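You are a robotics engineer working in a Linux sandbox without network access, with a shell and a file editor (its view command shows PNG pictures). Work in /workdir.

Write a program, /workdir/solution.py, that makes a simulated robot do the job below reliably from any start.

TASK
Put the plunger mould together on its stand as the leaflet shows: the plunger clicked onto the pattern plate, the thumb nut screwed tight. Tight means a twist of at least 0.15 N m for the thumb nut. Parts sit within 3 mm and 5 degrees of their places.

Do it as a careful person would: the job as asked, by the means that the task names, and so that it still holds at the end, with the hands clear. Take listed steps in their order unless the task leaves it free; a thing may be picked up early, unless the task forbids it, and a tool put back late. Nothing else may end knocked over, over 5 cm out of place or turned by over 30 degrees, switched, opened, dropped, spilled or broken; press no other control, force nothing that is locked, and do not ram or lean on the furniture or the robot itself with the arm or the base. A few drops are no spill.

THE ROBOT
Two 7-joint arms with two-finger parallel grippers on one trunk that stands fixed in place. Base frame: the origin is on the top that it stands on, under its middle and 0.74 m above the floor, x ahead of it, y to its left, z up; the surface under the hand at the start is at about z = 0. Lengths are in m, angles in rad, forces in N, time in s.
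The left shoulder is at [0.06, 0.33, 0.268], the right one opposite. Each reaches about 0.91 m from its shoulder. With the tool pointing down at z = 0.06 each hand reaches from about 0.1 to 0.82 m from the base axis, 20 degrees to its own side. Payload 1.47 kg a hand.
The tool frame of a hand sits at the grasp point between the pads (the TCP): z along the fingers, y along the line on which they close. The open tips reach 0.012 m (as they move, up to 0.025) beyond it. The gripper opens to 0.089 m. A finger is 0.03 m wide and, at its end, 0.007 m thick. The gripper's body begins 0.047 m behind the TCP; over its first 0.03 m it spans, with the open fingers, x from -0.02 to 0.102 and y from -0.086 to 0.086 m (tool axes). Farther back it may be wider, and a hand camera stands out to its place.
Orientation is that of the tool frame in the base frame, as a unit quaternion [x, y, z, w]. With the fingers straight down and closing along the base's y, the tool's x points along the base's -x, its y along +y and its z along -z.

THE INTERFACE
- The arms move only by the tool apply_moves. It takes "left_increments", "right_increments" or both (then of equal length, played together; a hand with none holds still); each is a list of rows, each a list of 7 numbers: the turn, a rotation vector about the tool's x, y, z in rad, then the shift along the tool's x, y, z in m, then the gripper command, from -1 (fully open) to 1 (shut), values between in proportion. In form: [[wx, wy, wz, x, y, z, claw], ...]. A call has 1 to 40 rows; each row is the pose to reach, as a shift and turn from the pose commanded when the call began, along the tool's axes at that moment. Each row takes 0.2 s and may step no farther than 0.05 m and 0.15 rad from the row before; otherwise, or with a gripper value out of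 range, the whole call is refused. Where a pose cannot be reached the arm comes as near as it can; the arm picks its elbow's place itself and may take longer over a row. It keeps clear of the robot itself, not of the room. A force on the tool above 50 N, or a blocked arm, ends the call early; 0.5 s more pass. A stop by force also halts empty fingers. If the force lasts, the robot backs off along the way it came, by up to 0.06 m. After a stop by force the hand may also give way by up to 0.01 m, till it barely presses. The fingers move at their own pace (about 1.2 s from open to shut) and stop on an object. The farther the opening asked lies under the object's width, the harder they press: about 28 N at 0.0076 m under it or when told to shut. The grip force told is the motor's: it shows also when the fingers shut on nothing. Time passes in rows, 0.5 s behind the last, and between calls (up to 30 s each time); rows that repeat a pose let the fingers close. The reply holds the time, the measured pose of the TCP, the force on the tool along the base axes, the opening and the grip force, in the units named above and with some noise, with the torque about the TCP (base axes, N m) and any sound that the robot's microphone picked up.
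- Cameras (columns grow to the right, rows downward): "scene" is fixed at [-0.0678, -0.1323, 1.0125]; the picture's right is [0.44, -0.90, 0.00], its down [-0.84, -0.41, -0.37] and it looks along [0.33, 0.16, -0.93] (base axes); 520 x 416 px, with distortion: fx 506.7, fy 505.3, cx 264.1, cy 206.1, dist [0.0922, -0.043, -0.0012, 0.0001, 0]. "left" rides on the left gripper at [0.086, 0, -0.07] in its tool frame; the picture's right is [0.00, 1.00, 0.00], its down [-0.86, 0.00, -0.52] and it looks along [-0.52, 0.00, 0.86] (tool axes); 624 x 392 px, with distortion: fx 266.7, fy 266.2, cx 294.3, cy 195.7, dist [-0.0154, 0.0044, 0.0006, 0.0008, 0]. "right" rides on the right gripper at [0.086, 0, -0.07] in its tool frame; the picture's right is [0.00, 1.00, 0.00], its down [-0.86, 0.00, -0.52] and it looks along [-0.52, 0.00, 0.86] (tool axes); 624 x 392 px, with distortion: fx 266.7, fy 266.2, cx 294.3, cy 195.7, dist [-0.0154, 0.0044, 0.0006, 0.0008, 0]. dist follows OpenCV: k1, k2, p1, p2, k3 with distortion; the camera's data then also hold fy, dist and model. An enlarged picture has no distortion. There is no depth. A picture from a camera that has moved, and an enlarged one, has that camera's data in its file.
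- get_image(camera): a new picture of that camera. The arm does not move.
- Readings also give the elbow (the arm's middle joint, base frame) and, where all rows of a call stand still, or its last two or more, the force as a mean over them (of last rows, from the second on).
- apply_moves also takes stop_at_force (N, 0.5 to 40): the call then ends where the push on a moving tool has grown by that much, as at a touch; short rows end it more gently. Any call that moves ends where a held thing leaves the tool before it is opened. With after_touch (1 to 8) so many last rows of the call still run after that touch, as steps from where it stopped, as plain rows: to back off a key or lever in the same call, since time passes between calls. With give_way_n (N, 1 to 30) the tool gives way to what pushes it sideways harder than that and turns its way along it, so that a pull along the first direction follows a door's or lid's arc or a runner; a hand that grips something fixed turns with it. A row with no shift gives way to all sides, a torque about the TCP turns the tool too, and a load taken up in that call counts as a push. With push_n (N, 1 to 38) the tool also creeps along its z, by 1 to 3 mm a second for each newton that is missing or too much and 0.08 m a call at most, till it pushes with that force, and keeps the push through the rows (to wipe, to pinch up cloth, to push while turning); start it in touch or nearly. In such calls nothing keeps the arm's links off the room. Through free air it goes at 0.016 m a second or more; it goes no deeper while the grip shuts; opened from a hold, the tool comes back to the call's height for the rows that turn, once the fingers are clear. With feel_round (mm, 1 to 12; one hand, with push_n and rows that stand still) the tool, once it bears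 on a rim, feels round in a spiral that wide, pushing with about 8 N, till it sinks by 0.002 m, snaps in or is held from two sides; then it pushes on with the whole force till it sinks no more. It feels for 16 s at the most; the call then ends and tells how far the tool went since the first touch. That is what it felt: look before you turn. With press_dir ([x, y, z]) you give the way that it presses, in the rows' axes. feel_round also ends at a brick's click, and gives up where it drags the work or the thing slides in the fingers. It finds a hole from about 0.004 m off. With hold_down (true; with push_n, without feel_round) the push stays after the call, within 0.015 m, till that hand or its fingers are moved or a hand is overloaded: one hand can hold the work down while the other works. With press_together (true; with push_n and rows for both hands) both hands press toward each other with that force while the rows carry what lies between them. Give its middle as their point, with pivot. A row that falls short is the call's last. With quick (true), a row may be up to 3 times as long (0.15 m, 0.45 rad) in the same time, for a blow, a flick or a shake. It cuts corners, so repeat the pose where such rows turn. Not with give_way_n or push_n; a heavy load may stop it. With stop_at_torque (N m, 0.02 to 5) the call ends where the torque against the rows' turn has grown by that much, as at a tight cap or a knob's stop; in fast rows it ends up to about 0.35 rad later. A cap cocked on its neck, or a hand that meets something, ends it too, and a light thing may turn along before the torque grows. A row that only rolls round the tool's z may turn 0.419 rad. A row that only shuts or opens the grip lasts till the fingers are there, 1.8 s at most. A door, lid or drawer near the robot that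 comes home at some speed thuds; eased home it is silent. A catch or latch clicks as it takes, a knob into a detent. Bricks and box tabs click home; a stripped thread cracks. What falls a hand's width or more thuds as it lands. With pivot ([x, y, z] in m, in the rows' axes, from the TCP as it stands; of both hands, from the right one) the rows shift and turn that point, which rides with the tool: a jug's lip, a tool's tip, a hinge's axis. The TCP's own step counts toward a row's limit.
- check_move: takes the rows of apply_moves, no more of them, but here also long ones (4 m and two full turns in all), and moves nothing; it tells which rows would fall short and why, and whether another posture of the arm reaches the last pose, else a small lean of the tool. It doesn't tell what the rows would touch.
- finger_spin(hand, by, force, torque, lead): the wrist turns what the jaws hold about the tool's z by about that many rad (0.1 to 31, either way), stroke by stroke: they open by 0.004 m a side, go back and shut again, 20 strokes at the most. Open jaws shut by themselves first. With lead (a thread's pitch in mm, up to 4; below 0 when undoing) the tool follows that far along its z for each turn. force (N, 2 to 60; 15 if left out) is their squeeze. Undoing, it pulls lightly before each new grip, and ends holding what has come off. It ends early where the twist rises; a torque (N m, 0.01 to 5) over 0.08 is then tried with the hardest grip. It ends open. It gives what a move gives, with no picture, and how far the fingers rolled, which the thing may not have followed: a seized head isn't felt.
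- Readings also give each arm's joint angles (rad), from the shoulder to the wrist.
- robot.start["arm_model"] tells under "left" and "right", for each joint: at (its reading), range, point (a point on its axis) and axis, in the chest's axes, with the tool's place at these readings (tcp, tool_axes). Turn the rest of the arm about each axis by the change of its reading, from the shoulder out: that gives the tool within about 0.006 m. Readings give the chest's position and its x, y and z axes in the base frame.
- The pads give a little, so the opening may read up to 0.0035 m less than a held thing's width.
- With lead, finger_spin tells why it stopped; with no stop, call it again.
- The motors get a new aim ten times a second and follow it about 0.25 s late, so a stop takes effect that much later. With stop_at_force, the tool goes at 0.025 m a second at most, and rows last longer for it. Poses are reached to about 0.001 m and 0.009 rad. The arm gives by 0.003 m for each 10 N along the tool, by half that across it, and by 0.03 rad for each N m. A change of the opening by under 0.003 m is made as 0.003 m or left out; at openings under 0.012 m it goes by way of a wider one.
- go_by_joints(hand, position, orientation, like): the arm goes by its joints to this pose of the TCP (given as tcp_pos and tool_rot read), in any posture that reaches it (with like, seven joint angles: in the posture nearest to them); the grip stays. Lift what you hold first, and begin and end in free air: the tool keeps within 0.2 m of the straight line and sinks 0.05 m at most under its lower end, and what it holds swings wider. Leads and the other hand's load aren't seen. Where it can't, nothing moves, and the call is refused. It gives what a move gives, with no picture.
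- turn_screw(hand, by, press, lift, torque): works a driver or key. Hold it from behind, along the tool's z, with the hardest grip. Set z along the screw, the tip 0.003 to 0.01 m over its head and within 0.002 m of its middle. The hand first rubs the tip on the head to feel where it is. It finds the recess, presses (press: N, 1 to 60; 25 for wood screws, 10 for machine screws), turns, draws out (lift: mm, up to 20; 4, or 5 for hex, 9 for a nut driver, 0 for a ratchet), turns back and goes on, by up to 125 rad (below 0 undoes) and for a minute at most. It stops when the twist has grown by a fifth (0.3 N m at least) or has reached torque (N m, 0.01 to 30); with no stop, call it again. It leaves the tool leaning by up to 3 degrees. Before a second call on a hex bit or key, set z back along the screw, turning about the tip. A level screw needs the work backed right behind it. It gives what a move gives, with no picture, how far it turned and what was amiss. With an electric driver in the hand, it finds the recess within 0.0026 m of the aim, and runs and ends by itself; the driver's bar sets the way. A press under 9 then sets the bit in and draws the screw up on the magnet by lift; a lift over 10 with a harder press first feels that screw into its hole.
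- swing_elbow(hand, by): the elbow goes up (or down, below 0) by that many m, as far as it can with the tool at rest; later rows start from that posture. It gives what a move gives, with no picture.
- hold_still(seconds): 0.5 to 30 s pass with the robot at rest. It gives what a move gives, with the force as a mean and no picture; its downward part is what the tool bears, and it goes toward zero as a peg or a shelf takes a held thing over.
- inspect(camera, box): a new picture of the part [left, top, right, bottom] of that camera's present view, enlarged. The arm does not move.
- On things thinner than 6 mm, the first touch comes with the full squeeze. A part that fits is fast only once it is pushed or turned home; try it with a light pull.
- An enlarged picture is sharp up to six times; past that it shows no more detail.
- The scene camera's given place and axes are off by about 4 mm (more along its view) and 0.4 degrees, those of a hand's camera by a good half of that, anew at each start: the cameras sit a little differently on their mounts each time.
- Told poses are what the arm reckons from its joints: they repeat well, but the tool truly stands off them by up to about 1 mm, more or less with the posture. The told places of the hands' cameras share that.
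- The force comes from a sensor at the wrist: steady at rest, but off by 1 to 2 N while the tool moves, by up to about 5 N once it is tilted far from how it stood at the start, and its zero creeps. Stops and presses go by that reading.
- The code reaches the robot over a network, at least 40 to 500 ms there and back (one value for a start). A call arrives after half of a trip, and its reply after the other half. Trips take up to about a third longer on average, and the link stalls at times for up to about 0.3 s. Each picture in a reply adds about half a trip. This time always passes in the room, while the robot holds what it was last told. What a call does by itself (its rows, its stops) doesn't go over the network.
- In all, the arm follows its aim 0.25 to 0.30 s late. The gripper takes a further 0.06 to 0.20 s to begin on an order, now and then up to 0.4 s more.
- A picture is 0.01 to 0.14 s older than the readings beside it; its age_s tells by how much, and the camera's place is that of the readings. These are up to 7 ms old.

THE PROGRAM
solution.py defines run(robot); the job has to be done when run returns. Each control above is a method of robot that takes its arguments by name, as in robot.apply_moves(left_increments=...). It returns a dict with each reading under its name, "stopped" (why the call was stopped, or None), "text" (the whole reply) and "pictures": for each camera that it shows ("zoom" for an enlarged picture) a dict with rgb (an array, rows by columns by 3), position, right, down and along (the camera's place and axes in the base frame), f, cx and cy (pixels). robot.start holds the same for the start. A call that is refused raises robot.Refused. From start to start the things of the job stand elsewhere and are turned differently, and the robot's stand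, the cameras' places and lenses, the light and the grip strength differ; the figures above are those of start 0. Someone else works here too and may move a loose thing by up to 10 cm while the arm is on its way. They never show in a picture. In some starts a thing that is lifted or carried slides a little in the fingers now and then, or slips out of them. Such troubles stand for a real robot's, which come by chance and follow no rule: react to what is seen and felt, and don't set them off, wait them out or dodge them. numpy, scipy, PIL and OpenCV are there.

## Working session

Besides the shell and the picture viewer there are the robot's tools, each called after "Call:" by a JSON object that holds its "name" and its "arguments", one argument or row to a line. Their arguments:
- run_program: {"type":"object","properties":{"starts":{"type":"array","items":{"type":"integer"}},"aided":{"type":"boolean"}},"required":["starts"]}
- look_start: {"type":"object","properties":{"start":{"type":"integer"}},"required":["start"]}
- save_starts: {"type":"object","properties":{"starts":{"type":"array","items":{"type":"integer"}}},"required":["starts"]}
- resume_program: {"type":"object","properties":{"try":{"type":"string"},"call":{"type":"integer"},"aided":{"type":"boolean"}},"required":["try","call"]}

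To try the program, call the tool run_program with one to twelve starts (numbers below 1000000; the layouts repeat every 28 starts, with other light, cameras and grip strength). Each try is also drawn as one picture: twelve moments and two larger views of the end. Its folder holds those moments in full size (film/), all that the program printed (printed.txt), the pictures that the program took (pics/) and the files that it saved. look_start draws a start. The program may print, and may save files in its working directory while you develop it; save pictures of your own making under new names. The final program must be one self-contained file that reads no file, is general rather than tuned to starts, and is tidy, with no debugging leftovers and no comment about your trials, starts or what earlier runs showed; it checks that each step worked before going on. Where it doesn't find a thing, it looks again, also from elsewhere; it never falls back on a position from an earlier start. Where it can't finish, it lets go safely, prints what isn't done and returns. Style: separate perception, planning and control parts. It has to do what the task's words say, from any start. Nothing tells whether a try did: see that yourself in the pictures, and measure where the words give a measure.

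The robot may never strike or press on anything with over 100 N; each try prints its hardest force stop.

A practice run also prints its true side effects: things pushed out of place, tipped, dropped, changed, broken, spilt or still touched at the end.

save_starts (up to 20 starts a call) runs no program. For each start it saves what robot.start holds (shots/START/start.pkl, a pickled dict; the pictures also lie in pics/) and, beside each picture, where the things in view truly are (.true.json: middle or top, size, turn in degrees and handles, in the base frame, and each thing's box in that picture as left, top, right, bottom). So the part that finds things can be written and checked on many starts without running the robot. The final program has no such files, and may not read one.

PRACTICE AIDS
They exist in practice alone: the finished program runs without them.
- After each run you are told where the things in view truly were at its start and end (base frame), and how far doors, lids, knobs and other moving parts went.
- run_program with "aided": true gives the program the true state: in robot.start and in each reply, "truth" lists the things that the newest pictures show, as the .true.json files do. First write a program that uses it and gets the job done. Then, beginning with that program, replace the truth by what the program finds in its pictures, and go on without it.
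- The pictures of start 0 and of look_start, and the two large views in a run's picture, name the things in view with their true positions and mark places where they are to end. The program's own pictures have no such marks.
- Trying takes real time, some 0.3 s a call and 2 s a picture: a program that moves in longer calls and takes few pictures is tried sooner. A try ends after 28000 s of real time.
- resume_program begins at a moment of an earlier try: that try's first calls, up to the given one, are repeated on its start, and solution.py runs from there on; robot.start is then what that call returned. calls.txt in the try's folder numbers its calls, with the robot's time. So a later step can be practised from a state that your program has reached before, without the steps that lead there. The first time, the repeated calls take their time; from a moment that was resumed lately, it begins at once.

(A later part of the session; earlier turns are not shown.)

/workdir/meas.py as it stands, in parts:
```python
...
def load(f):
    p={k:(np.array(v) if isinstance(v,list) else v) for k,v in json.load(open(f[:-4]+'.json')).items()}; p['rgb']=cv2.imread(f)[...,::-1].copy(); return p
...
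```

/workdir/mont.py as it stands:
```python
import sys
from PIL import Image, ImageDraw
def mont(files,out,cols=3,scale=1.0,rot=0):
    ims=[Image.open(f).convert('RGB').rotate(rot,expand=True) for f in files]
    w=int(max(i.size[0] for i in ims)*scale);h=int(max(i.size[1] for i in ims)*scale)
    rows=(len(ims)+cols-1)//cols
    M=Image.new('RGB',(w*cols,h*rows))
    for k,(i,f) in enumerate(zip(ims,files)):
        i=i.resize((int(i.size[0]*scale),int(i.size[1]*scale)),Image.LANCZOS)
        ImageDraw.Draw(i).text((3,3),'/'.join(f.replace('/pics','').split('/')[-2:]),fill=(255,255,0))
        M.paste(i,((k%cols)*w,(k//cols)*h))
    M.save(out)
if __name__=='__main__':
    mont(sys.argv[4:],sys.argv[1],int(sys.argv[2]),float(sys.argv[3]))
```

Call:
{"name": "run_program", "arguments": {
  "starts": [0,1,2,4,5,6,7,8,9,10,11,12],
  "aided": true
}}

```text
start 0: the program ran to its end; ended at 25 s after 18 calls; force stops 0; side effects: none; picture: runs/014_start0/film.png
truly, at the start (base frame, m): mould stand middle [0.204, -0.061, 0.026], turned -71.0 degrees; pattern plate middle [0.133, 0.096, 0.01], turned 44.0 degrees; mould barrel middle [0.435, 0.006, 0.037], turned -175.0 degrees; coil spring middle [0.371, -0.149, 0.023], turned -141.0 degrees; spring collar middle [0.251, -0.164, 0.005], turned 29.0 degrees; cross handle middle [0.221, -0.277, 0.007], turned -170.0 degrees; plunger middle [0.146, 0.2, 0.014], turned -114.0 degrees; thumb nut middle [0.37, 0.041, 0.01], turned 131.0 degrees; peg block middle [0.33, -0.21, 0.014], turned -90.0 degrees; leaflet middle [0.606, 0.039, 0.133], turned -93.0 degrees
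truly, at the end (base frame, m): mould stand middle [0.204, -0.061, 0.026], turned -71.0 degrees; pattern plate middle [0.133, 0.096, 0.01], turned 44.0 degrees; mould barrel middle [0.435, 0.006, 0.037], turned -175.0 degrees; coil spring middle [0.371, -0.149, 0.023], turned -141.0 degrees; spring collar middle [0.251, -0.164, 0.005], turned 29.0 degrees; cross handle middle [0.221, -0.277, 0.007], turned -170.0 degrees; plunger middle [0.146, 0.2, 0.014], turned -114.0 degrees; thumb nut middle [0.37, 0.041, 0.01], turned 131.0 degrees; leaflet middle [0.606, 0.039, 0.133], turned -93.0 degrees; peg block middle [0.33, -0.21, 0.014], turned -90.0 degrees

start 1: the program ran to its end; ended at 20 s after 18 calls; force stops 0; side effects: none; picture: runs/014_start1/film.png
truly, at the start (base frame, m): mould stand middle [0.162, -0.123, 0.026], turned 55.0 degrees; pattern plate middle [0.279, -0.031, 0.01], turned 156.0 degrees; mould barrel middle [0.337, -0.124, 0.037], turned 50.0 degrees; coil spring middle [0.122, -0.024, 0.023], turned -155.0 degrees; spring collar middle [0.17, -0.236, 0.005], turned 60.0 degrees; cross handle middle [0.238, -0.348, 0.007], turned -108.0 degrees; plunger middle [0.123, 0.141, 0.014], turned 148.0 degrees; thumb nut middle [0.061, -0.137, 0.01], turned -133.0 degrees; leaflet middle [0.564, -0.053, 0.133], turned -96.0 degrees; sealed corn starch tub middle [0.6, -0.6, 0.064], turned -90.0 degrees; peg block middle [0.28, -0.26, 0.014], turned -90.0 degrees
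truly, at the end (base frame, m): mould stand middle [0.162, -0.123, 0.026], turned 55.0 degrees; pattern plate middle [0.279, -0.031, 0.01], turned 156.0 degrees; mould barrel middle [0.337, -0.124, 0.037], turned 50.0 degrees; coil spring middle [0.122, -0.024, 0.023], turned -155.0 degrees; spring collar middle [0.17, -0.236, 0.005], turned 60.0 degrees; cross handle middle [0.238, -0.348, 0.007], turned -108.0 degrees; plunger middle [0.123, 0.141, 0.014], turned 148.0 degrees; thumb nut middle [0.061, -0.137, 0.01], turned -133.0 degrees; leaflet middle [0.564, -0.053, 0.133], turned -96.0 degrees; sealed corn starch tub middle [0.6, -0.6, 0.064], turned -90.0 degrees; peg block middle [0.28, -0.26, 0.014], turned -90.0 degrees

start 2: the program ran to its end; ended at 21 s after 18 calls; force stops 0; side effects: none; picture: runs/014_start2/film.png
truly, at the start (base frame, m): mould stand middle [0.219, 0.075, 0.026], turned 52.0 degrees; pattern plate middle [0.162, 0.304, 0.01], turned -93.0 degrees; mould barrel middle [0.15, 0.207, 0.037], turned -61.0 degrees; coil spring middle [0.194, -0.106, 0.023], turned 95.0 degrees; spring collar middle [0.23, -0.149, 0.005], turned -8.0 degrees; cross handle middle [0.252, -0.263, 0.007], turned -102.0 degrees; plunger middle [0.285, 0.259, 0.014], turned -157.0 degrees; thumb nut middle [0.352, -0.033, 0.01], turned -2.0 degrees; leaflet middle [0.551, -0.066, 0.133], turned -71.0 degrees; peg block middle [0.28, -0.06, 0.014], turned -90.0 degrees
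truly, at the end (base frame, m): mould stand middle [0.219, 0.075, 0.026], turned 52.0 degrees; pattern plate middle [0.162, 0.304, 0.01], turned -93.0 degrees; mould barrel middle [0.15, 0.207, 0.037], turned -61.0 degrees; coil spring middle [0.194, -0.106, 0.023], turned 95.0 degrees; spring collar middle [0.23, -0.149, 0.005], turned -8.0 degrees; cross handle middle [0.252, -0.263, 0.007], turned -102.0 degrees; plunger middle [0.285, 0.259, 0.014], turned -157.0 degrees; thumb nut middle [0.352, -0.033, 0.01], turned -2.0 degrees; leaflet middle [0.551, -0.066, 0.133], turned -71.0 degrees; peg block middle [0.28, -0.06, 0.014], turned -90.0 degrees

start 4: the program ran to its end; ended at 21 s after 18 calls; force stops 0; side effects: none; picture: runs/014_start4/film.png
truly, at the start (base frame, m): mould stand middle [0.27, -0.169, 0.026], turned 11.0 degrees; pattern plate middle [0.125, 0.003, 0.01], turned -36.0 degrees; mould barrel middle [0.421, -0.259, 0.037], turned -119.0 degrees; coil spring middle [0.232, -0.301, 0.023], turned -38.0 degrees; spring collar middle [0.282, -0.083, 0.005], turned 47.0 degrees; cross handle middle [0.184, -0.322, 0.007], turned -101.0 degrees; plunger middle [0.437, -0.028, 0.014], turned 19.0 degrees; thumb nut middle [0.4, -0.336, 0.01], turned 105.0 degrees; peg block middle [0.33, -0.31, 0.014], turned -90.0 degrees; leaflet middle [0.618, -0.211, 0.133], turned -86.0 degrees; sealed corn starch tub middle [0.65, -0.65, 0.064], turned -90.0 degrees
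truly, at the end (base frame, m): mould stand middle [0.27, -0.169, 0.026], turned 11.0 degrees; pattern plate middle [0.125, 0.003, 0.01], turned -36.0 degrees; mould barrel middle [0.421, -0.259, 0.037], turned -119.0 degrees; coil spring middle [0.232, -0.301, 0.023], turned -38.0 degrees; spring collar middle [0.282, -0.083, 0.005], turned 47.0 degrees; cross handle middle [0.184, -0.322, 0.007], turned -101.0 degrees; plunger middle [0.437, -0.028, 0.014], turned 19.0 degrees; thumb nut middle [0.4, -0.336, 0.01], turned 105.0 degrees; peg block middle [0.33, -0.31, 0.014], turned -90.0 degrees; leaflet middle [0.618, -0.211, 0.133], turned -86.0 degrees; sealed corn starch tub middle [0.65, -0.65, 0.064], turned -90.0 degrees

start 5: the program ran to its end; ended at 24 s after 18 calls; force stops 0; side effects: none; picture: runs/014_start5/film.png
truly, at the start (base frame, m): mould stand middle [0.272, -0.215, 0.026], turned 93.0 degrees; pattern plate middle [0.184, 0.014, 0.01], turned 106.0 degrees; mould barrel middle [0.423, -0.059, 0.037], turned -30.0 degrees; coil spring middle [0.135, -0.251, 0.023], turned -47.0 degrees; spring collar middle [0.176, -0.199, 0.005], turned 113.0 degrees; cross handle middle [0.312, -0.442, 0.007], turned 44.0 degrees; plunger middle [0.217, -0.083, 0.014], turned -117.0 degrees; thumb nut middle [0.229, -0.134, 0.01], turned -80.0 degrees; leaflet middle [0.627, -0.129, 0.133], turned -99.0 degrees; peg block middle [0.33, -0.31, 0.014], turned -90.0 degrees
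truly, at the end (base frame, m): mould stand middle [0.272, -0.215, 0.026], turned 93.0 degrees; pattern plate middle [0.184, 0.014, 0.01], turned 106.0 degrees; mould barrel middle [0.423, -0.059, 0.037], turned -30.0 degrees; coil spring middle [0.135, -0.251, 0.023], turned -47.0 degrees; spring collar middle [0.176, -0.199, 0.005], turned 113.0 degrees; cross handle middle [0.312, -0.442, 0.007], turned 44.0 degrees; plunger middle [0.217, -0.083, 0.014], turned -117.0 degrees; thumb nut middle [0.229, -0.134, 0.01], turned -80.0 degrees; leaflet middle [0.627, -0.129, 0.133], turned -99.0 degrees; peg block middle [0.33, -0.31, 0.014], turned -90.0 degrees

start 6: the program ran to its end; ended at 23 s after 18 calls; force stops 0; side effects: none; picture: runs/014_start6/film.png
truly, at the start (base frame, m): mould stand middle [0.394, 0.277, 0.026], turned 135.0 degrees; pattern plate middle [0.262, 0.194, 0.01], turned -164.0 degrees; mould barrel middle [0.55, 0.399, 0.037], turned 16.0 degrees; coil spring middle [0.18, 0.046, 0.023], turned -44.0 degrees; spring collar middle [0.231, 0.271, 0.005], turned -77.0 degrees; cross handle middle [0.113, 0.108, 0.007], turned -158.0 degrees; plunger middle [0.403, 0.448, 0.014], turned 81.0 degrees; thumb nut middle [0.218, 0.362, 0.01], turned 11.0 degrees; leaflet middle [0.534, 0.007, 0.133], turned -149.0 degrees; peg block middle [0.226, 0.113, 0.014], turned -135.0 degrees
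truly, at the end (base frame, m): mould stand middle [0.394, 0.277, 0.026], turned 135.0 degrees; pattern plate middle [0.262, 0.194, 0.01], turned -164.0 degrees; mould barrel middle [0.55, 0.399, 0.037], turned 16.0 degrees; coil spring middle [0.18, 0.046, 0.023], turned -44.0 degrees; spring collar middle [0.231, 0.271, 0.005], turned -77.0 degrees; cross handle middle [0.113, 0.108, 0.007], turned -158.0 degrees; plunger middle [0.403, 0.448, 0.014], turned 81.0 degrees; thumb nut middle [0.218, 0.362, 0.01], turned 11.0 degrees; leaflet middle [0.534, 0.007, 0.133], turned -149.0 degrees; peg block middle [0.226, 0.113, 0.014], turned -135.0 degrees

start 7: the program ran to its end; ended at 20 s after 18 calls; force stops 0; side effects: none; picture: runs/014_start7/film.png
truly, at the start (base frame, m): mould stand middle [0.331, 0.15, 0.026], turned -53.0 degrees; pattern plate middle [0.327, -0.018, 0.01], turned 54.0 degrees; mould barrel middle [0.357, 0.287, 0.037], turned 73.0 degrees; coil spring middle [0.274, 0.28, 0.023], turned 20.0 degrees; spring collar middle [0.123, -0.058, 0.005], turned -75.0 degrees; cross handle middle [0.095, 0.115, 0.007], turned 116.0 degrees; plunger middle [0.488, 0.317, 0.014], turned 120.0 degrees; thumb nut middle [0.251, 0.109, 0.01], turned -77.0 degrees; leaflet middle [0.599, 0.034, 0.133], turned -133.0 degrees; peg block middle [0.226, 0.043, 0.014], turned -135.0 degrees
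truly, at the end (base frame, m): mould stand middle [0.331, 0.15, 0.026], turned -53.0 degrees; pattern plate middle [0.327, -0.018, 0.01], turned 54.0 degrees; mould barrel middle [0.357, 0.287, 0.037], turned 73.0 degrees; coil spring middle [0.274, 0.28, 0.023], turned 20.0 degrees; spring collar middle [0.123, -0.058, 0.005], turned -75.0 degrees; cross handle middle [0.095, 0.115, 0.007], turned 116.0 degrees; plunger middle [0.488, 0.317, 0.014], turned 120.0 degrees; thumb nut middle [0.251, 0.109, 0.01], turned -77.0 degrees; leaflet middle [0.599, 0.034, 0.133], turned -133.0 degrees; peg block middle [0.226, 0.043, 0.014], turned -135.0 degrees

start 8: the program ran to its end; ended at 19 s after 18 calls; force stops 0; side effects: none; picture: runs/014_start8/film.png
truly, at the start (base frame, m): mould stand middle [0.427, 0.199, 0.026], turned -89.0 degrees; pattern plate middle [0.377, 0.309, 0.01], turned 80.0 degrees; mould barrel middle [0.256, 0.203, 0.037], turned 37.0 degrees; coil spring middle [0.294, 0.262, 0.023], turned 43.0 degrees; spring collar middle [0.134, 0.228, 0.005], turned 23.0 degrees; cross handle middle [0.259, 0.36, 0.007], turned -21.0 degrees; plunger middle [0.461, 0.431, 0.014], turned 41.0 degrees; thumb nut middle [0.167, 0.326, 0.01], turned -61.0 degrees; leaflet middle [0.53, 0.008, 0.133], turned -136.0 degrees; peg block middle [0.226, 0.113, 0.014], turned -135.0 degrees
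truly, at the end (base frame, m): mould stand middle [0.427, 0.199, 0.026], turned -89.0 degrees; pattern plate middle [0.377, 0.309, 0.01], turned 80.0 degrees; mould barrel middle [0.256, 0.203, 0.037], turned 37.0 degrees; coil spring middle [0.294, 0.262, 0.023], turned 43.0 degrees; spring collar middle [0.134, 0.228, 0.005], turned 23.0 degrees; cross handle middle [0.259, 0.36, 0.007], turned -21.0 degrees; plunger middle [0.461, 0.431, 0.014], turned 41.0 degrees; thumb nut middle [0.167, 0.326, 0.01], turned -61.0 degrees; leaflet middle [0.53, 0.008, 0.133], turned -136.0 degrees; peg block middle [0.226, 0.113, 0.014], turned -135.0 degrees

start 9: the program ran to its end; ended at 24 s after 18 calls; force stops 0; side effects: none; picture: runs/014_start9/film.png
truly, at the start (base frame, m): mould stand middle [0.176, 0.276, 0.026], turned 60.0 degrees; pattern plate middle [0.286, 0.366, 0.01], turned -121.0 degrees; mould barrel middle [0.414, 0.184, 0.037], turned 97.0 degrees; coil spring middle [0.165, -0.04, 0.023], turned 121.0 degrees; spring collar middle [0.048, 0.078, 0.005], turned 113.0 degrees; cross handle middle [0.287, 0.196, 0.007], turned -81.0 degrees; plunger middle [0.42, 0.401, 0.014], turned 67.0 degrees; leaflet middle [0.56, 0.073, 0.133], turned -142.0 degrees; peg block middle [0.226, 0.113, 0.014], turned -135.0 degrees
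truly, at the end (base frame, m): mould stand middle [0.176, 0.276, 0.026], turned 60.0 degrees; pattern plate middle [0.286, 0.366, 0.01], turned -121.0 degrees; mould barrel middle [0.414, 0.184, 0.037], turned 97.0 degrees; coil spring middle [0.165, -0.04, 0.023], turned 121.0 degrees; spring collar middle [0.048, 0.078, 0.005], turned 113.0 degrees; cross handle middle [0.287, 0.196, 0.007], turned -81.0 degrees; plunger middle [0.42, 0.401, 0.014], turned 67.0 degrees; thumb nut middle [0.164, 0.074, 0.01], turned 136.0 degrees; leaflet middle [0.56, 0.073, 0.133], turned -142.0 degrees; peg block middle [0.226, 0.113, 0.014], turned -135.0 degrees

start 10: the program ran to its end; ended at 21 s after 18 calls; force stops 0; side effects: none; picture: runs/014_start10/film.png
truly, at the start (base frame, m): mould stand middle [0.188, 0.13, 0.026], turned 7.0 degrees; pattern plate middle [0.151, 0.267, 0.01], turned -70.0 degrees; mould barrel middle [0.414, 0.142, 0.037], turned 120.0 degrees; coil spring middle [0.212, -0.025, 0.023], turned -85.0 degrees; spring collar middle [0.127, -0.093, 0.005], turned -90.0 degrees; cross handle middle [0.422, -0.101, 0.007], turned 173.0 degrees; plunger middle [0.327, 0.298, 0.014], turned -94.0 degrees; thumb nut middle [0.213, 0.027, 0.01], turned 122.0 degrees; leaflet middle [0.583, 0.097, 0.133], turned -90.0 degrees; peg block middle [0.33, -0.06, 0.014], turned -90.0 degrees
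truly, at the end (base frame, m): mould stand middle [0.188, 0.13, 0.026], turned 7.0 degrees; pattern plate middle [0.151, 0.267, 0.01], turned -70.0 degrees; mould barrel middle [0.414, 0.142, 0.037], turned 120.0 degrees; coil spring middle [0.212, -0.025, 0.023], turned -85.0 degrees; spring collar middle [0.127, -0.093, 0.005], turned -90.0 degrees; cross handle middle [0.422, -0.101, 0.007], turned 173.0 degrees; plunger middle [0.327, 0.298, 0.014], turned -94.0 degrees; thumb nut middle [0.213, 0.027, 0.01], turned 122.0 degrees; leaflet middle [0.583, 0.097, 0.133], turned -90.0 degrees; peg block middle [0.33, -0.06, 0.014], turned -90.0 degrees

start 11: the program ran to its end; ended at 29 s after 18 calls; force stops 0; side effects: none; picture: runs/014_start11/film.png
truly, at the start (base frame, m): mould stand middle [0.193, -0.152, 0.026], turned 57.0 degrees; pattern plate middle [0.143, 0.245, 0.01], turned -49.0 degrees; mould barrel middle [0.409, 0.157, 0.037], turned 118.0 degrees; coil spring middle [0.373, -0.159, 0.023], turned -91.0 degrees; spring collar middle [0.288, 0.159, 0.005], turned -150.0 degrees; cross handle middle [0.402, 0.011, 0.007], turned 145.0 degrees; plunger middle [0.16, 0.018, 0.014], turned 105.0 degrees; thumb nut middle [0.347, -0.211, 0.01], turned 152.0 degrees; peg block middle [0.33, -0.11, 0.014], turned -90.0 degrees; leaflet middle [0.633, 0.037, 0.133], turned -87.0 degrees; sealed corn starch tub middle [0.65, -0.45, 0.064], turned -90.0 degrees
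truly, at the end (base frame, m): mould stand middle [0.193, -0.152, 0.026], turned 57.0 degrees; pattern plate middle [0.143, 0.245, 0.01], turned -49.0 degrees; mould barrel middle [0.409, 0.157, 0.037], turned 118.0 degrees; coil spring middle [0.373, -0.159, 0.023], turned -91.0 degrees; spring collar middle [0.288, 0.159, 0.005], turned -150.0 degrees; cross handle middle [0.402, 0.011, 0.007], turned 145.0 degrees; plunger middle [0.16, 0.018, 0.014], turned 105.0 degrees; thumb nut middle [0.347, -0.211, 0.01], turned 152.0 degrees; peg block middle [0.33, -0.11, 0.014], turned -90.0 degrees; leaflet middle [0.633, 0.037, 0.133], turned -87.0 degrees

start 12: the program ran to its end; ended at 20 s after 18 calls; force stops 0; side effects: none; picture: runs/014_start12/film.png
truly, at the start (base frame, m): mould stand middle [0.238, -0.23, 0.026], turned 99.0 degrees; pattern plate middle [0.242, 0.034, 0.01], turned -90.0 degrees; mould barrel middle [0.35, 0.221, 0.037], turned 115.0 degrees; coil spring middle [0.18, 0.144, 0.023], turned -117.0 degrees; spring collar middle [0.225, 0.093, 0.005], turned -9.0 degrees; cross handle middle [0.364, -0.264, 0.007], turned -54.0 degrees; plunger middle [0.237, 0.27, 0.014], turned 90.0 degrees; thumb nut middle [0.243, -0.038, 0.01], turned -168.0 degrees; leaflet middle [0.56, -0.107, 0.133], turned -78.0 degrees; peg block middle [0.28, -0.11, 0.014], turned -90.0 degrees
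truly, at the end (base frame, m): mould stand middle [0.238, -0.23, 0.026], turned 99.0 degrees; pattern plate middle [0.242, 0.034, 0.01], turned -90.0 degrees; mould barrel middle [0.35, 0.221, 0.037], turned 115.0 degrees; coil spring middle [0.18, 0.144, 0.023], turned -117.0 degrees; spring collar middle [0.225, 0.093, 0.005], turned -9.0 degrees; cross handle middle [0.364, -0.264, 0.007], turned -54.0 degrees; plunger middle [0.237, 0.27, 0.014], turned 90.0 degrees; thumb nut middle [0.243, -0.038, 0.01], turned -168.0 degrees; leaflet middle [0.56, -0.107, 0.133], turned -78.0 degrees; peg block middle [0.28, -0.11, 0.014], turned -90.0 degrees
```

Call:
{"name": "run_program", "arguments": {
  "starts": [13,14,15,16,17,18,19,20,22,23,24,26],
  "aided": true
}}

```text
start 13: the program ran to its end; ended at 19 s after 18 calls; force stops 0; side effects: none; picture: runs/015_start13/film.png
truly, at the start (base frame, m): mould stand middle [0.232, -0.022, 0.026], turned -71.0 degrees; pattern plate middle [0.345, -0.048, 0.01], turned 21.0 degrees; mould barrel middle [0.142, 0.192, 0.037], turned -115.0 degrees; coil spring middle [0.336, -0.274, 0.023], turned -24.0 degrees; spring collar middle [0.349, 0.079, 0.005], turned 16.0 degrees; cross handle middle [0.219, -0.319, 0.007], turned -168.0 degrees; plunger middle [0.281, 0.257, 0.014], turned -168.0 degrees; thumb nut middle [0.136, -0.029, 0.01], turned 89.0 degrees; leaflet middle [0.511, -0.056, 0.133], turned -89.0 degrees; peg block middle [0.28, -0.16, 0.014], turned -90.0 degrees
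truly, at the end (base frame, m): mould stand middle [0.232, -0.022, 0.026], turned -71.0 degrees; pattern plate middle [0.345, -0.048, 0.01], turned 21.0 degrees; mould barrel middle [0.142, 0.192, 0.037], turned -115.0 degrees; coil spring middle [0.336, -0.274, 0.023], turned -24.0 degrees; spring collar middle [0.349, 0.079, 0.005], turned 16.0 degrees; cross handle middle [0.219, -0.319, 0.007], turned -168.0 degrees; plunger middle [0.281, 0.257, 0.014], turned -168.0 degrees; thumb nut middle [0.136, -0.029, 0.01], turned 89.0 degrees; leaflet middle [0.511, -0.056, 0.133], turned -89.0 degrees; peg block middle [0.28, -0.16, 0.014], turned -90.0 degrees

start 14: the program ran to its end; ended at 25 s after 18 calls; force stops 0; side effects: none; picture: runs/015_start14/film.png
truly, at the start (base frame, m): mould stand middle [0.197, -0.134, 0.026], turned -24.0 degrees; pattern plate middle [0.383, -0.02, 0.01], turned 132.0 degrees; mould barrel middle [0.203, 0.139, 0.037], turned 17.0 degrees; coil spring middle [0.405, -0.307, 0.023], turned 28.0 degrees; spring collar middle [0.301, -0.227, 0.005], turned -36.0 degrees; cross handle middle [0.197, -0.361, 0.007], turned 83.0 degrees; plunger middle [0.408, -0.186, 0.014], turned -123.0 degrees; peg block middle [0.33, -0.31, 0.014], turned -90.0 degrees; leaflet middle [0.615, -0.133, 0.133], turned -90.0 degrees; sealed corn starch tub middle [0.65, -0.65, 0.064], turned -90.0 degrees
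truly, at the end (base frame, m): mould stand middle [0.197, -0.134, 0.026], turned -24.0 degrees; pattern plate middle [0.383, -0.02, 0.01], turned 132.0 degrees; mould barrel middle [0.203, 0.139, 0.037], turned 17.0 degrees; coil spring middle [0.405, -0.307, 0.023], turned 28.0 degrees; spring collar middle [0.301, -0.227, 0.005], turned -36.0 degrees; cross handle middle [0.197, -0.361, 0.007], turned 83.0 degrees; plunger middle [0.408, -0.186, 0.014], turned -123.0 degrees; thumb nut middle [0.2, -0.449, 0.01], turned -157.0 degrees; leaflet middle [0.615, -0.133, 0.133], turned -90.0 degrees; peg block middle [0.33, -0.31, 0.014], turned -90.0 degrees; sealed corn starch tub middle [0.65, -0.65, 0.064], turned -90.0 degrees

start 15: the program ran to its end; ended at 28 s after 18 calls; force stops 0; side effects: none; picture: runs/015_start15/film.png
truly, at the start (base frame, m): mould stand middle [0.191, -0.07, 0.026], turned -97.0 degrees; pattern plate middle [0.204, 0.286, 0.01], turned 139.0 degrees; mould barrel middle [0.31, 0.194, 0.037], turned -59.0 degrees; coil spring middle [0.427, 0.061, 0.023], turned 159.0 degrees; spring collar middle [0.162, 0.036, 0.005], turned -114.0 degrees; cross handle middle [0.348, -0.015, 0.007], turned 91.0 degrees; plunger middle [0.21, 0.17, 0.014], turned -112.0 degrees; thumb nut middle [0.375, -0.253, 0.01], turned -15.0 degrees; peg block middle [0.33, -0.11, 0.014], turned -90.0 degrees; leaflet middle [0.615, 0.031, 0.133], turned -80.0 degrees
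truly, at the end (base frame, m): mould stand middle [0.191, -0.07, 0.026], turned -97.0 degrees; pattern plate middle [0.204, 0.286, 0.01], turned 139.0 degrees; mould barrel middle [0.31, 0.194, 0.037], turned -59.0 degrees; coil spring middle [0.427, 0.061, 0.023], turned 159.0 degrees; spring collar middle [0.162, 0.036, 0.005], turned -114.0 degrees; cross handle middle [0.348, -0.015, 0.007], turned 91.0 degrees; plunger middle [0.21, 0.17, 0.014], turned -112.0 degrees; thumb nut middle [0.375, -0.253, 0.01], turned -15.0 degrees; peg block middle [0.33, -0.11, 0.014], turned -90.0 degrees; leaflet middle [0.615, 0.031, 0.133], turned -80.0 degrees

start 16: the program ran to its end; ended at 21 s after 18 calls; force stops 0; side effects: none; picture: runs/015_start16/film.png
truly, at the start (base frame, m): mould stand middle [0.45, 0.263, 0.026], turned 103.0 degrees; pattern plate middle [0.329, 0.462, 0.01], turned 103.0 degrees; mould barrel middle [0.366, 0.346, 0.037], turned 35.0 degrees; spring collar middle [0.316, 0.3, 0.005], turned -155.0 degrees; plunger middle [0.498, 0.419, 0.014], turned 3.0 degrees; thumb nut middle [0.118, 0.053, 0.01], turned 47.0 degrees; leaflet middle [0.556, 0.061, 0.133], turned -142.0 degrees; peg block middle [0.226, 0.113, 0.014], turned -135.0 degrees
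truly, at the end (base frame, m): mould stand middle [0.45, 0.263, 0.026], turned 103.0 degrees; pattern plate middle [0.329, 0.462, 0.01], turned 103.0 degrees; mould barrel middle [0.366, 0.346, 0.037], turned 35.0 degrees; coil spring middle [0.045, 0.154, 0.023], turned 117.0 degrees; spring collar middle [0.316, 0.3, 0.005], turned -155.0 degrees; cross handle middle [-0.025, 0.128, 0.007], turned -13.0 degrees; plunger middle [0.498, 0.419, 0.014], turned 3.0 degrees; thumb nut middle [0.118, 0.053, 0.01], turned 47.0 degrees; leaflet middle [0.556, 0.061, 0.133], turned -142.0 degrees; peg block middle [0.226, 0.113, 0.014], turned -135.0 degrees

start 17: the program ran to its end; ended at 24 s after 18 calls; force stops 0; side effects: none; picture: runs/015_start17/film.png
truly, at the start (base frame, m): mould stand middle [0.148, 0.102, 0.026], turned 108.0 degrees; pattern plate middle [0.336, 0.153, 0.01], turned -119.0 degrees; mould barrel middle [0.329, -0.13, 0.037], turned -133.0 degrees; coil spring middle [0.331, -0.233, 0.023], turned 116.0 degrees; spring collar middle [0.176, -0.184, 0.005], turned -103.0 degrees; cross handle middle [0.377, -0.439, 0.007], turned 159.0 degrees; plunger middle [0.094, -0.103, 0.014], turned 36.0 degrees; thumb nut middle [0.224, -0.151, 0.01], turned -168.0 degrees; peg block middle [0.33, -0.31, 0.014], turned -90.0 degrees; leaflet middle [0.612, -0.227, 0.133], turned -105.0 degrees
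truly, at the end (base frame, m): mould stand middle [0.148, 0.102, 0.026], turned 108.0 degrees; pattern plate middle [0.336, 0.153, 0.01], turned -119.0 degrees; mould barrel middle [0.329, -0.13, 0.037], turned -133.0 degrees; coil spring middle [0.331, -0.233, 0.023], turned 116.0 degrees; spring collar middle [0.176, -0.184, 0.005], turned -103.0 degrees; cross handle middle [0.377, -0.439, 0.007], turned 159.0 degrees; plunger middle [0.094, -0.103, 0.014], turned 36.0 degrees; thumb nut middle [0.224, -0.151, 0.01], turned -168.0 degrees; peg block middle [0.33, -0.31, 0.014], turned -90.0 degrees; leaflet middle [0.612, -0.227, 0.133], turned -105.0 degrees

start 18: the program ran to its end; ended at 25 s after 18 calls; force stops 0; side effects: none; picture: runs/015_start18/film.png
truly, at the start (base frame, m): mould stand middle [0.215, 0.056, 0.026], turned -174.0 degrees; pattern plate middle [0.042, 0.184, 0.01], turned -75.0 degrees; mould barrel middle [0.096, -0.068, 0.037], turned 60.0 degrees; coil spring middle [0.227, -0.091, 0.023], turned 58.0 degrees; spring collar middle [0.115, -0.172, 0.005], turned -25.0 degrees; cross handle middle [0.331, -0.327, 0.007], turned -114.0 degrees; plunger middle [0.321, -0.061, 0.014], turned -66.0 degrees; thumb nut middle [0.165, -0.329, 0.01], turned 53.0 degrees; leaflet middle [0.526, -0.155, 0.133], turned -80.0 degrees; peg block middle [0.23, -0.21, 0.014], turned -90.0 degrees; sealed corn starch tub middle [0.55, -0.55, 0.064], turned -90.0 degrees
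truly, at the end (base frame, m): mould stand middle [0.215, 0.056, 0.026], turned -174.0 degrees; pattern plate middle [0.042, 0.184, 0.01], turned -75.0 degrees; mould barrel middle [0.096, -0.068, 0.037], turned 60.0 degrees; coil spring middle [0.227, -0.091, 0.023], turned 58.0 degrees; spring collar middle [0.115, -0.172, 0.005], turned -25.0 degrees; cross handle middle [0.331, -0.327, 0.007], turned -114.0 degrees; plunger middle [0.321, -0.061, 0.014], turned -66.0 degrees; thumb nut middle [0.165, -0.329, 0.01], turned 53.0 degrees; leaflet middle [0.526, -0.155, 0.133], turned -80.0 degrees; peg block middle [0.23, -0.21, 0.014], turned -90.0 degrees; sealed corn starch tub middle [0.55, -0.55, 0.064], turned -90.0 degrees

start 19: the program ran to its end; ended at 22 s after 18 calls; force stops 0; side effects: none; picture: runs/015_start19/film.png
truly, at the start (base frame, m): mould stand middle [0.221, 0.26, 0.026], turned 14.0 degrees; pattern plate middle [0.281, 0.389, 0.01], turned -143.0 degrees; mould barrel middle [0.43, 0.2, 0.037], turned -6.0 degrees; spring collar middle [0.333, 0.221, 0.005], turned 80.0 degrees; cross handle middle [0.352, 0.288, 0.007], turned -26.0 degrees; plunger middle [0.433, 0.449, 0.014], turned 24.0 degrees; thumb nut middle [0.183, 0.022, 0.01], turned -5.0 degrees; leaflet middle [0.545, 0.013, 0.133], turned -130.0 degrees; peg block middle [0.226, 0.113, 0.014], turned -135.0 degrees
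truly, at the end (base frame, m): mould stand middle [0.221, 0.26, 0.026], turned 14.0 degrees; pattern plate middle [0.281, 0.389, 0.01], turned -143.0 degrees; mould barrel middle [0.43, 0.2, 0.037], turned -6.0 degrees; coil spring middle [0.071, 0.231, 0.023], turned -157.0 degrees; spring collar middle [0.333, 0.221, 0.005], turned 80.0 degrees; cross handle middle [0.352, 0.288, 0.007], turned -26.0 degrees; plunger middle [0.433, 0.449, 0.014], turned 24.0 degrees; thumb nut middle [0.183, 0.022, 0.01], turned -5.0 degrees; leaflet middle [0.545, 0.013, 0.133], turned -130.0 degrees; peg block middle [0.226, 0.113, 0.014], turned -135.0 degrees

start 20: the program ran to its end; ended at 24 s after 18 calls; force stops 0; side effects: none; picture: runs/015_start20/film.png
truly, at the start (base frame, m): mould stand middle [0.126, -0.013, 0.026], turned 90.0 degrees; pattern plate middle [0.379, -0.149, 0.01], turned -52.0 degrees; mould barrel middle [0.212, 0.299, 0.037], turned 111.0 degrees; coil spring middle [0.124, 0.081, 0.023], turned 132.0 degrees; spring collar middle [0.082, -0.113, 0.005], turned -172.0 degrees; cross handle middle [0.308, -0.005, 0.007], turned 30.0 degrees; plunger middle [0.322, 0.232, 0.014], turned -46.0 degrees; thumb nut middle [0.22, -0.024, 0.01], turned -96.0 degrees; leaflet middle [0.542, -0.145, 0.133], turned -91.0 degrees; peg block middle [0.28, -0.16, 0.014], turned -90.0 degrees
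truly, at the end (base frame, m): mould stand middle [0.126, -0.013, 0.026], turned 90.0 degrees; pattern plate middle [0.379, -0.149, 0.01], turned -52.0 degrees; mould barrel middle [0.212, 0.299, 0.037], turned 111.0 degrees; coil spring middle [0.124, 0.081, 0.023], turned 132.0 degrees; spring collar middle [0.082, -0.113, 0.005], turned -172.0 degrees; cross handle middle [0.308, -0.005, 0.007], turned 30.0 degrees; plunger middle [0.322, 0.232, 0.014], turned -46.0 degrees; thumb nut middle [0.22, -0.024, 0.01], turned -96.0 degrees; leaflet middle [0.542, -0.145, 0.133], turned -91.0 degrees; peg block middle [0.28, -0.16, 0.014], turned -90.0 degrees

start 22: the program ran to its end; ended at 21 s after 18 calls; force stops 0; side effects: none; picture: runs/015_start22/film.png
truly, at the start (base frame, m): mould stand middle [0.138, -0.182, 0.026], turned 150.0 degrees; pattern plate middle [0.377, -0.023, 0.01], turned -56.0 degrees; mould barrel middle [0.27, 0.113, 0.037], turned -4.0 degrees; coil spring middle [0.328, -0.509, 0.023], turned 18.0 degrees; spring collar middle [0.377, -0.23, 0.005], turned -116.0 degrees; plunger middle [0.254, -0.168, 0.014], turned 68.0 degrees; thumb nut middle [0.31, -0.076, 0.01], turned -64.0 degrees; leaflet middle [0.615, -0.268, 0.133], turned -101.0 degrees; peg block middle [0.33, -0.31, 0.014], turned -90.0 degrees; sealed corn starch tub middle [0.65, -0.65, 0.064], turned -90.0 degrees
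truly, at the end (base frame, m): mould stand middle [0.138, -0.182, 0.026], turned 150.0 degrees; pattern plate middle [0.377, -0.023, 0.01], turned -56.0 degrees; mould barrel middle [0.27, 0.113, 0.037], turned -4.0 degrees; coil spring middle [0.328, -0.509, 0.023], turned 18.0 degrees; spring collar middle [0.377, -0.23, 0.005], turned -116.0 degrees; cross handle middle [0.17, -0.353, 0.007], turned 103.0 degrees; plunger middle [0.254, -0.168, 0.014], turned 68.0 degrees; thumb nut middle [0.31, -0.076, 0.01], turned -64.0 degrees; leaflet middle [0.615, -0.268, 0.133], turned -101.0 degrees; peg block middle [0.33, -0.31, 0.014], turned -90.0 degrees; sealed corn starch tub middle [0.65, -0.65, 0.064], turned -90.0 degrees

start 23: the program ran to its end; ended at 26 s after 18 calls; force stops 0; side effects: none; picture: runs/015_start23/film.png
truly, at the start (base frame, m): mould stand middle [0.246, 0.165, 0.026], turned 95.0 degrees; pattern plate middle [0.396, 0.145, 0.01], turned -51.0 degrees; mould barrel middle [0.134, 0.039, 0.037], turned 9.0 degrees; coil spring middle [0.153, -0.158, 0.023], turned -170.0 degrees; spring collar middle [0.208, -0.124, 0.005], turned -98.0 degrees; cross handle middle [0.405, -0.164, 0.007], turned 174.0 degrees; plunger middle [0.082, 0.195, 0.014], turned 67.0 degrees; thumb nut middle [0.269, 0.038, 0.01], turned -60.0 degrees; leaflet middle [0.584, 0.105, 0.133], turned -97.0 degrees; peg block middle [0.28, -0.06, 0.014], turned -90.0 degrees
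truly, at the end (base frame, m): mould stand middle [0.246, 0.165, 0.026], turned 95.0 degrees; pattern plate middle [0.396, 0.145, 0.01], turned -51.0 degrees; mould barrel middle [0.134, 0.039, 0.037], turned 9.0 degrees; coil spring middle [0.153, -0.158, 0.023], turned -170.0 degrees; spring collar middle [0.208, -0.124, 0.005], turned -98.0 degrees; cross handle middle [0.405, -0.164, 0.007], turned 174.0 degrees; plunger middle [0.082, 0.195, 0.014], turned 67.0 degrees; thumb nut middle [0.269, 0.038, 0.01], turned -60.0 degrees; leaflet middle [0.584, 0.105, 0.133], turned -97.0 degrees; peg block middle [0.28, -0.06, 0.014], turned -90.0 degrees

start 24: the program ran to its end; ended at 26 s after 18 calls; force stops 0; side effects: none; picture: runs/015_start24/film.png
truly, at the start (base frame, m): mould stand middle [0.387, 0.167, 0.026], turned 171.0 degrees; pattern plate middle [0.095, -0.098, 0.01], turned -109.0 degrees; mould barrel middle [0.319, 0.317, 0.037], turned 62.0 degrees; coil spring middle [0.415, -0.035, 0.023], turned -109.0 degrees; spring collar middle [0.447, -0.09, 0.005], turned -168.0 degrees; cross handle middle [0.336, -0.265, 0.007], turned 79.0 degrees; plunger middle [0.157, 0.245, 0.014], turned 105.0 degrees; thumb nut middle [0.273, -0.027, 0.01], turned -180.0 degrees; leaflet middle [0.598, 0.009, 0.133], turned -85.0 degrees; peg block middle [0.33, -0.11, 0.014], turned -90.0 degrees
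truly, at the end (base frame, m): mould stand middle [0.387, 0.167, 0.026], turned 171.0 degrees; pattern plate middle [0.095, -0.098, 0.01], turned -109.0 degrees; mould barrel middle [0.319, 0.317, 0.037], turned 62.0 degrees; coil spring middle [0.415, -0.035, 0.023], turned -109.0 degrees; spring collar middle [0.447, -0.09, 0.005], turned -168.0 degrees; cross handle middle [0.336, -0.265, 0.007], turned 79.0 degrees; plunger middle [0.157, 0.245, 0.014], turned 105.0 degrees; thumb nut middle [0.273, -0.027, 0.01], turned -180.0 degrees; leaflet middle [0.598, 0.009, 0.133], turned -85.0 degrees; peg block middle [0.33, -0.11, 0.014], turned -90.0 degrees

start 26: the program ran to its end; ended at 22 s after 18 calls; force stops 0; side effects: none; picture: runs/015_start26/film.png
truly, at the start (base frame, m): mould stand middle [0.192, -0.12, 0.026], turned 149.0 degrees; pattern plate middle [0.327, -0.055, 0.01], turned 172.0 degrees; mould barrel middle [0.312, -0.166, 0.037], turned -10.0 degrees; coil spring middle [0.103, -0.105, 0.023], turned 120.0 degrees; cross handle middle [0.341, -0.348, 0.007], turned 136.0 degrees; plunger middle [0.23, 0.095, 0.014], turned -51.0 degrees; thumb nut middle [0.378, -0.248, 0.01], turned -142.0 degrees; leaflet middle [0.568, -0.145, 0.133], turned -106.0 degrees; sealed corn starch tub middle [0.6, -0.6, 0.064], turned -90.0 degrees; peg block middle [0.28, -0.26, 0.014], turned -90.0 degrees
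truly, at the end (base frame, m): mould stand middle [0.192, -0.12, 0.026], turned 149.0 degrees; pattern plate middle [0.327, -0.055, 0.01], turned 172.0 degrees; mould barrel middle [0.312, -0.166, 0.037], turned -10.0 degrees; coil spring middle [0.103, -0.105, 0.023], turned 120.0 degrees; spring collar middle [0.209, -0.346, 0.005], turned 65.0 degrees; cross handle middle [0.341, -0.348, 0.007], turned 136.0 degrees; plunger middle [0.23, 0.095, 0.014], turned -51.0 degrees; thumb nut middle [0.378, -0.248, 0.01], turned -142.0 degrees; leaflet middle [0.568, -0.145, 0.133], turned -106.0 degrees; sealed corn starch tub middle [0.6, -0.6, 0.064], turned -90.0 degrees; peg block middle [0.28, -0.26, 0.014], turned -90.0 degrees
```

Call:
{"name": "run_program", "arguments": {
  "starts": [27,31],
  "aided": true
}}

```text
start 27: the program ran to its end; ended at 22 s after 18 calls; force stops 0; side effects: none; picture: runs/016_start27/film.png
truly, at the start (base frame, m): mould stand middle [0.339, 0.371, 0.026], turned -163.0 degrees; pattern plate middle [0.513, 0.369, 0.01], turned -46.0 degrees; mould barrel middle [0.393, 0.242, 0.037], turned 60.0 degrees; coil spring middle [0.271, -0.035, 0.023], turned -157.0 degrees; spring collar middle [0.074, 0.063, 0.005], turned 90.0 degrees; cross handle middle [0.211, 0.246, 0.007], turned 41.0 degrees; plunger middle [0.453, 0.168, 0.014], turned 134.0 degrees; thumb nut middle [0.221, 0.181, 0.01], turned -65.0 degrees; leaflet middle [0.568, 0.005, 0.133], turned -140.0 degrees; peg block middle [0.226, 0.042, 0.014], turned -135.0 degrees
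truly, at the end (base frame, m): mould stand middle [0.339, 0.371, 0.026], turned -163.0 degrees; pattern plate middle [0.513, 0.369, 0.01], turned -46.0 degrees; mould barrel middle [0.393, 0.242, 0.037], turned 60.0 degrees; coil spring middle [0.271, -0.035, 0.023], turned -157.0 degrees; spring collar middle [0.074, 0.063, 0.005], turned 90.0 degrees; cross handle middle [0.211, 0.246, 0.007], turned 41.0 degrees; plunger middle [0.453, 0.168, 0.014], turned 134.0 degrees; thumb nut middle [0.221, 0.181, 0.01], turned -65.0 degrees; leaflet middle [0.568, 0.005, 0.133], turned -140.0 degrees; peg block middle [0.226, 0.042, 0.014], turned -135.0 degrees

start 31: the program ran to its end; ended at 23 s after 18 calls; force stops 0; side effects: none; picture: runs/016_start31/film.png
truly, at the start (base frame, m): mould stand middle [0.095, 0.065, 0.026], turned -49.0 degrees; pattern plate middle [0.465, 0.365, 0.01], turned 132.0 degrees; mould barrel middle [0.399, 0.276, 0.037], turned -113.0 degrees; coil spring middle [0.267, 0.164, 0.008], turned -62.0 degrees; spring collar middle [0.483, 0.232, 0.005], turned 24.0 degrees; cross handle middle [0.317, 0.231, 0.007], turned -57.0 degrees; plunger middle [0.278, 0.38, 0.014], turned -80.0 degrees; thumb nut middle [0.157, 0.328, 0.01], turned -155.0 degrees; leaflet middle [0.553, 0.088, 0.133], turned -131.0 degrees; peg block middle [0.212, 0.155, 0.014], turned -155.0 degrees
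truly, at the end (base frame, m): mould stand middle [0.095, 0.065, 0.026], turned -49.0 degrees; pattern plate middle [0.465, 0.365, 0.01], turned 132.0 degrees; mould barrel middle [0.399, 0.276, 0.037], turned -113.0 degrees; coil spring middle [0.267, 0.164, 0.008], turned -62.0 degrees; spring collar middle [0.483, 0.232, 0.005], turned 24.0 degrees; cross handle middle [0.317, 0.231, 0.007], turned -57.0 degrees; plunger middle [0.278, 0.38, 0.014], turned -80.0 degrees; thumb nut middle [0.157, 0.328, 0.01], turned -155.0 degrees; leaflet middle [0.553, 0.088, 0.133], turned -131.0 degrees; peg block middle [0.212, 0.155, 0.014], turned -155.0 degrees
```

```bash
cd /workdir; ls runs/005_start0/pics | grep zoom.png | tr '\n' ' '; python mont.py v/a.png 3 0.75 runs/005_start0/pics/{013,019,025,038,050,056,062,075}_zoom.png runs/005_start0/pics/0{31,32,43,44}_zoom.png 2>&1 | tail -1
```

```text
007_zoom.png 013_zoom.png 019_zoom.png 025_zoom.png 032_zoom.png 038_zoom.png 044_zoom.png 050_zoom.png 056_zoom.png 062_zoom.png 069_zoom.png 075_zoom.png 081_zoom.png 090_zoom.png FileNotFoundError: [Errno 2] No such file or directory: 'runs/005_start0/pics/031_zoom.png'
```

```bash
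cd /workdir; python mont.py v/a.png 3 0.85 runs/005_start0/pics/{013,019,025,038,050,056,062,075,081,090,032,044}_zoom.png
```

```text
(no output)
```

View /workdir/v/a.png

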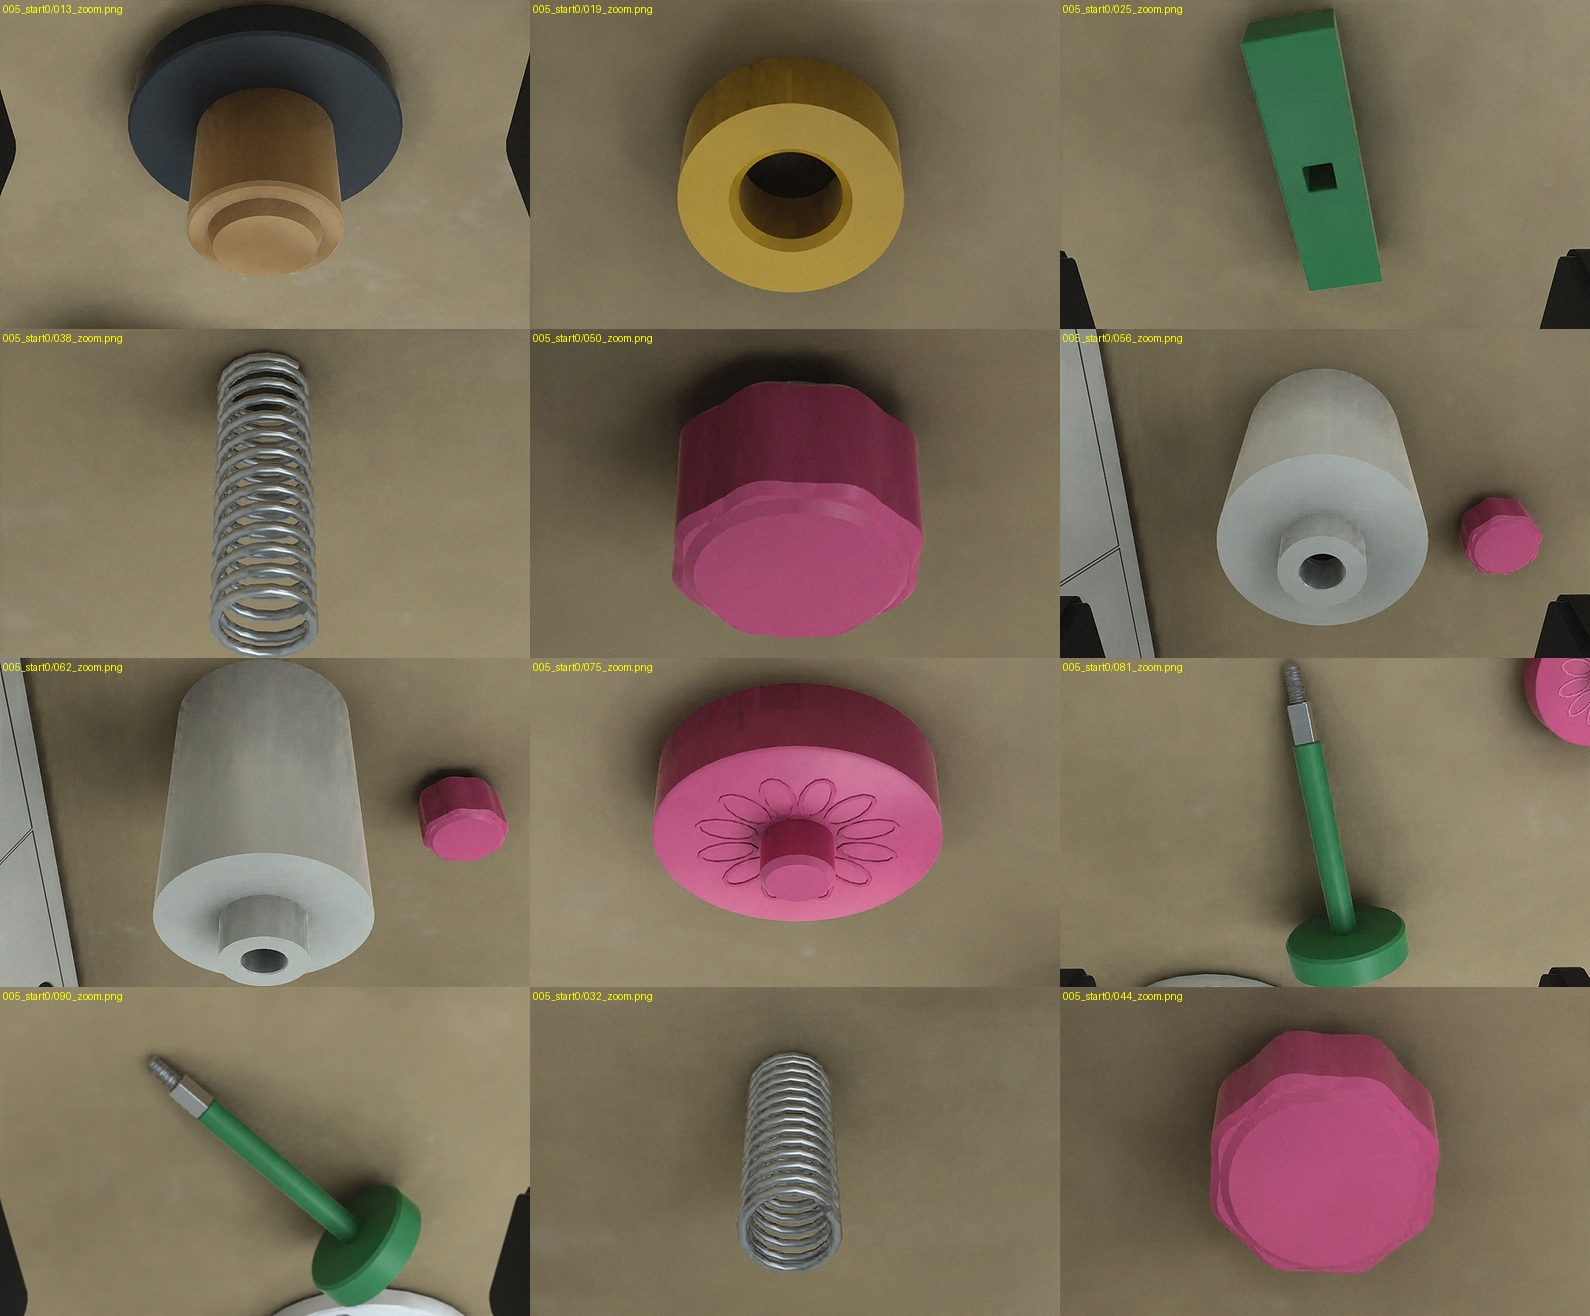

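```bash
cd /workdir; mkdir -p sv; for d in runs/01[3456]_start*; do s=${d##*start}; cp $d/survey.pkl sv/$s.pkl; done; ls sv | wc -l; python - <<'E'
import pickle,cv2,numpy as np
for s,o in ((16,'a'),):
    st,out=pickle.load(open(f'sv/{s}.pkl','rb'))
    ims=[r['pictures'][h]['rgb'] for h,r,m in out]+[cv2.resize(st['pictures']['scene']['rgb'],(624,392))]
    cv2.imwrite(f'v/{o}.png',np.vstack([np.hstack(ims[i:i+3]) for i in (0,3,6)])[...,::-1])
    print(out[0][1].keys())
E
```

```text
29
dict_keys(['stopped', 'text', 'taken', 'truth', 'pictures'])
```

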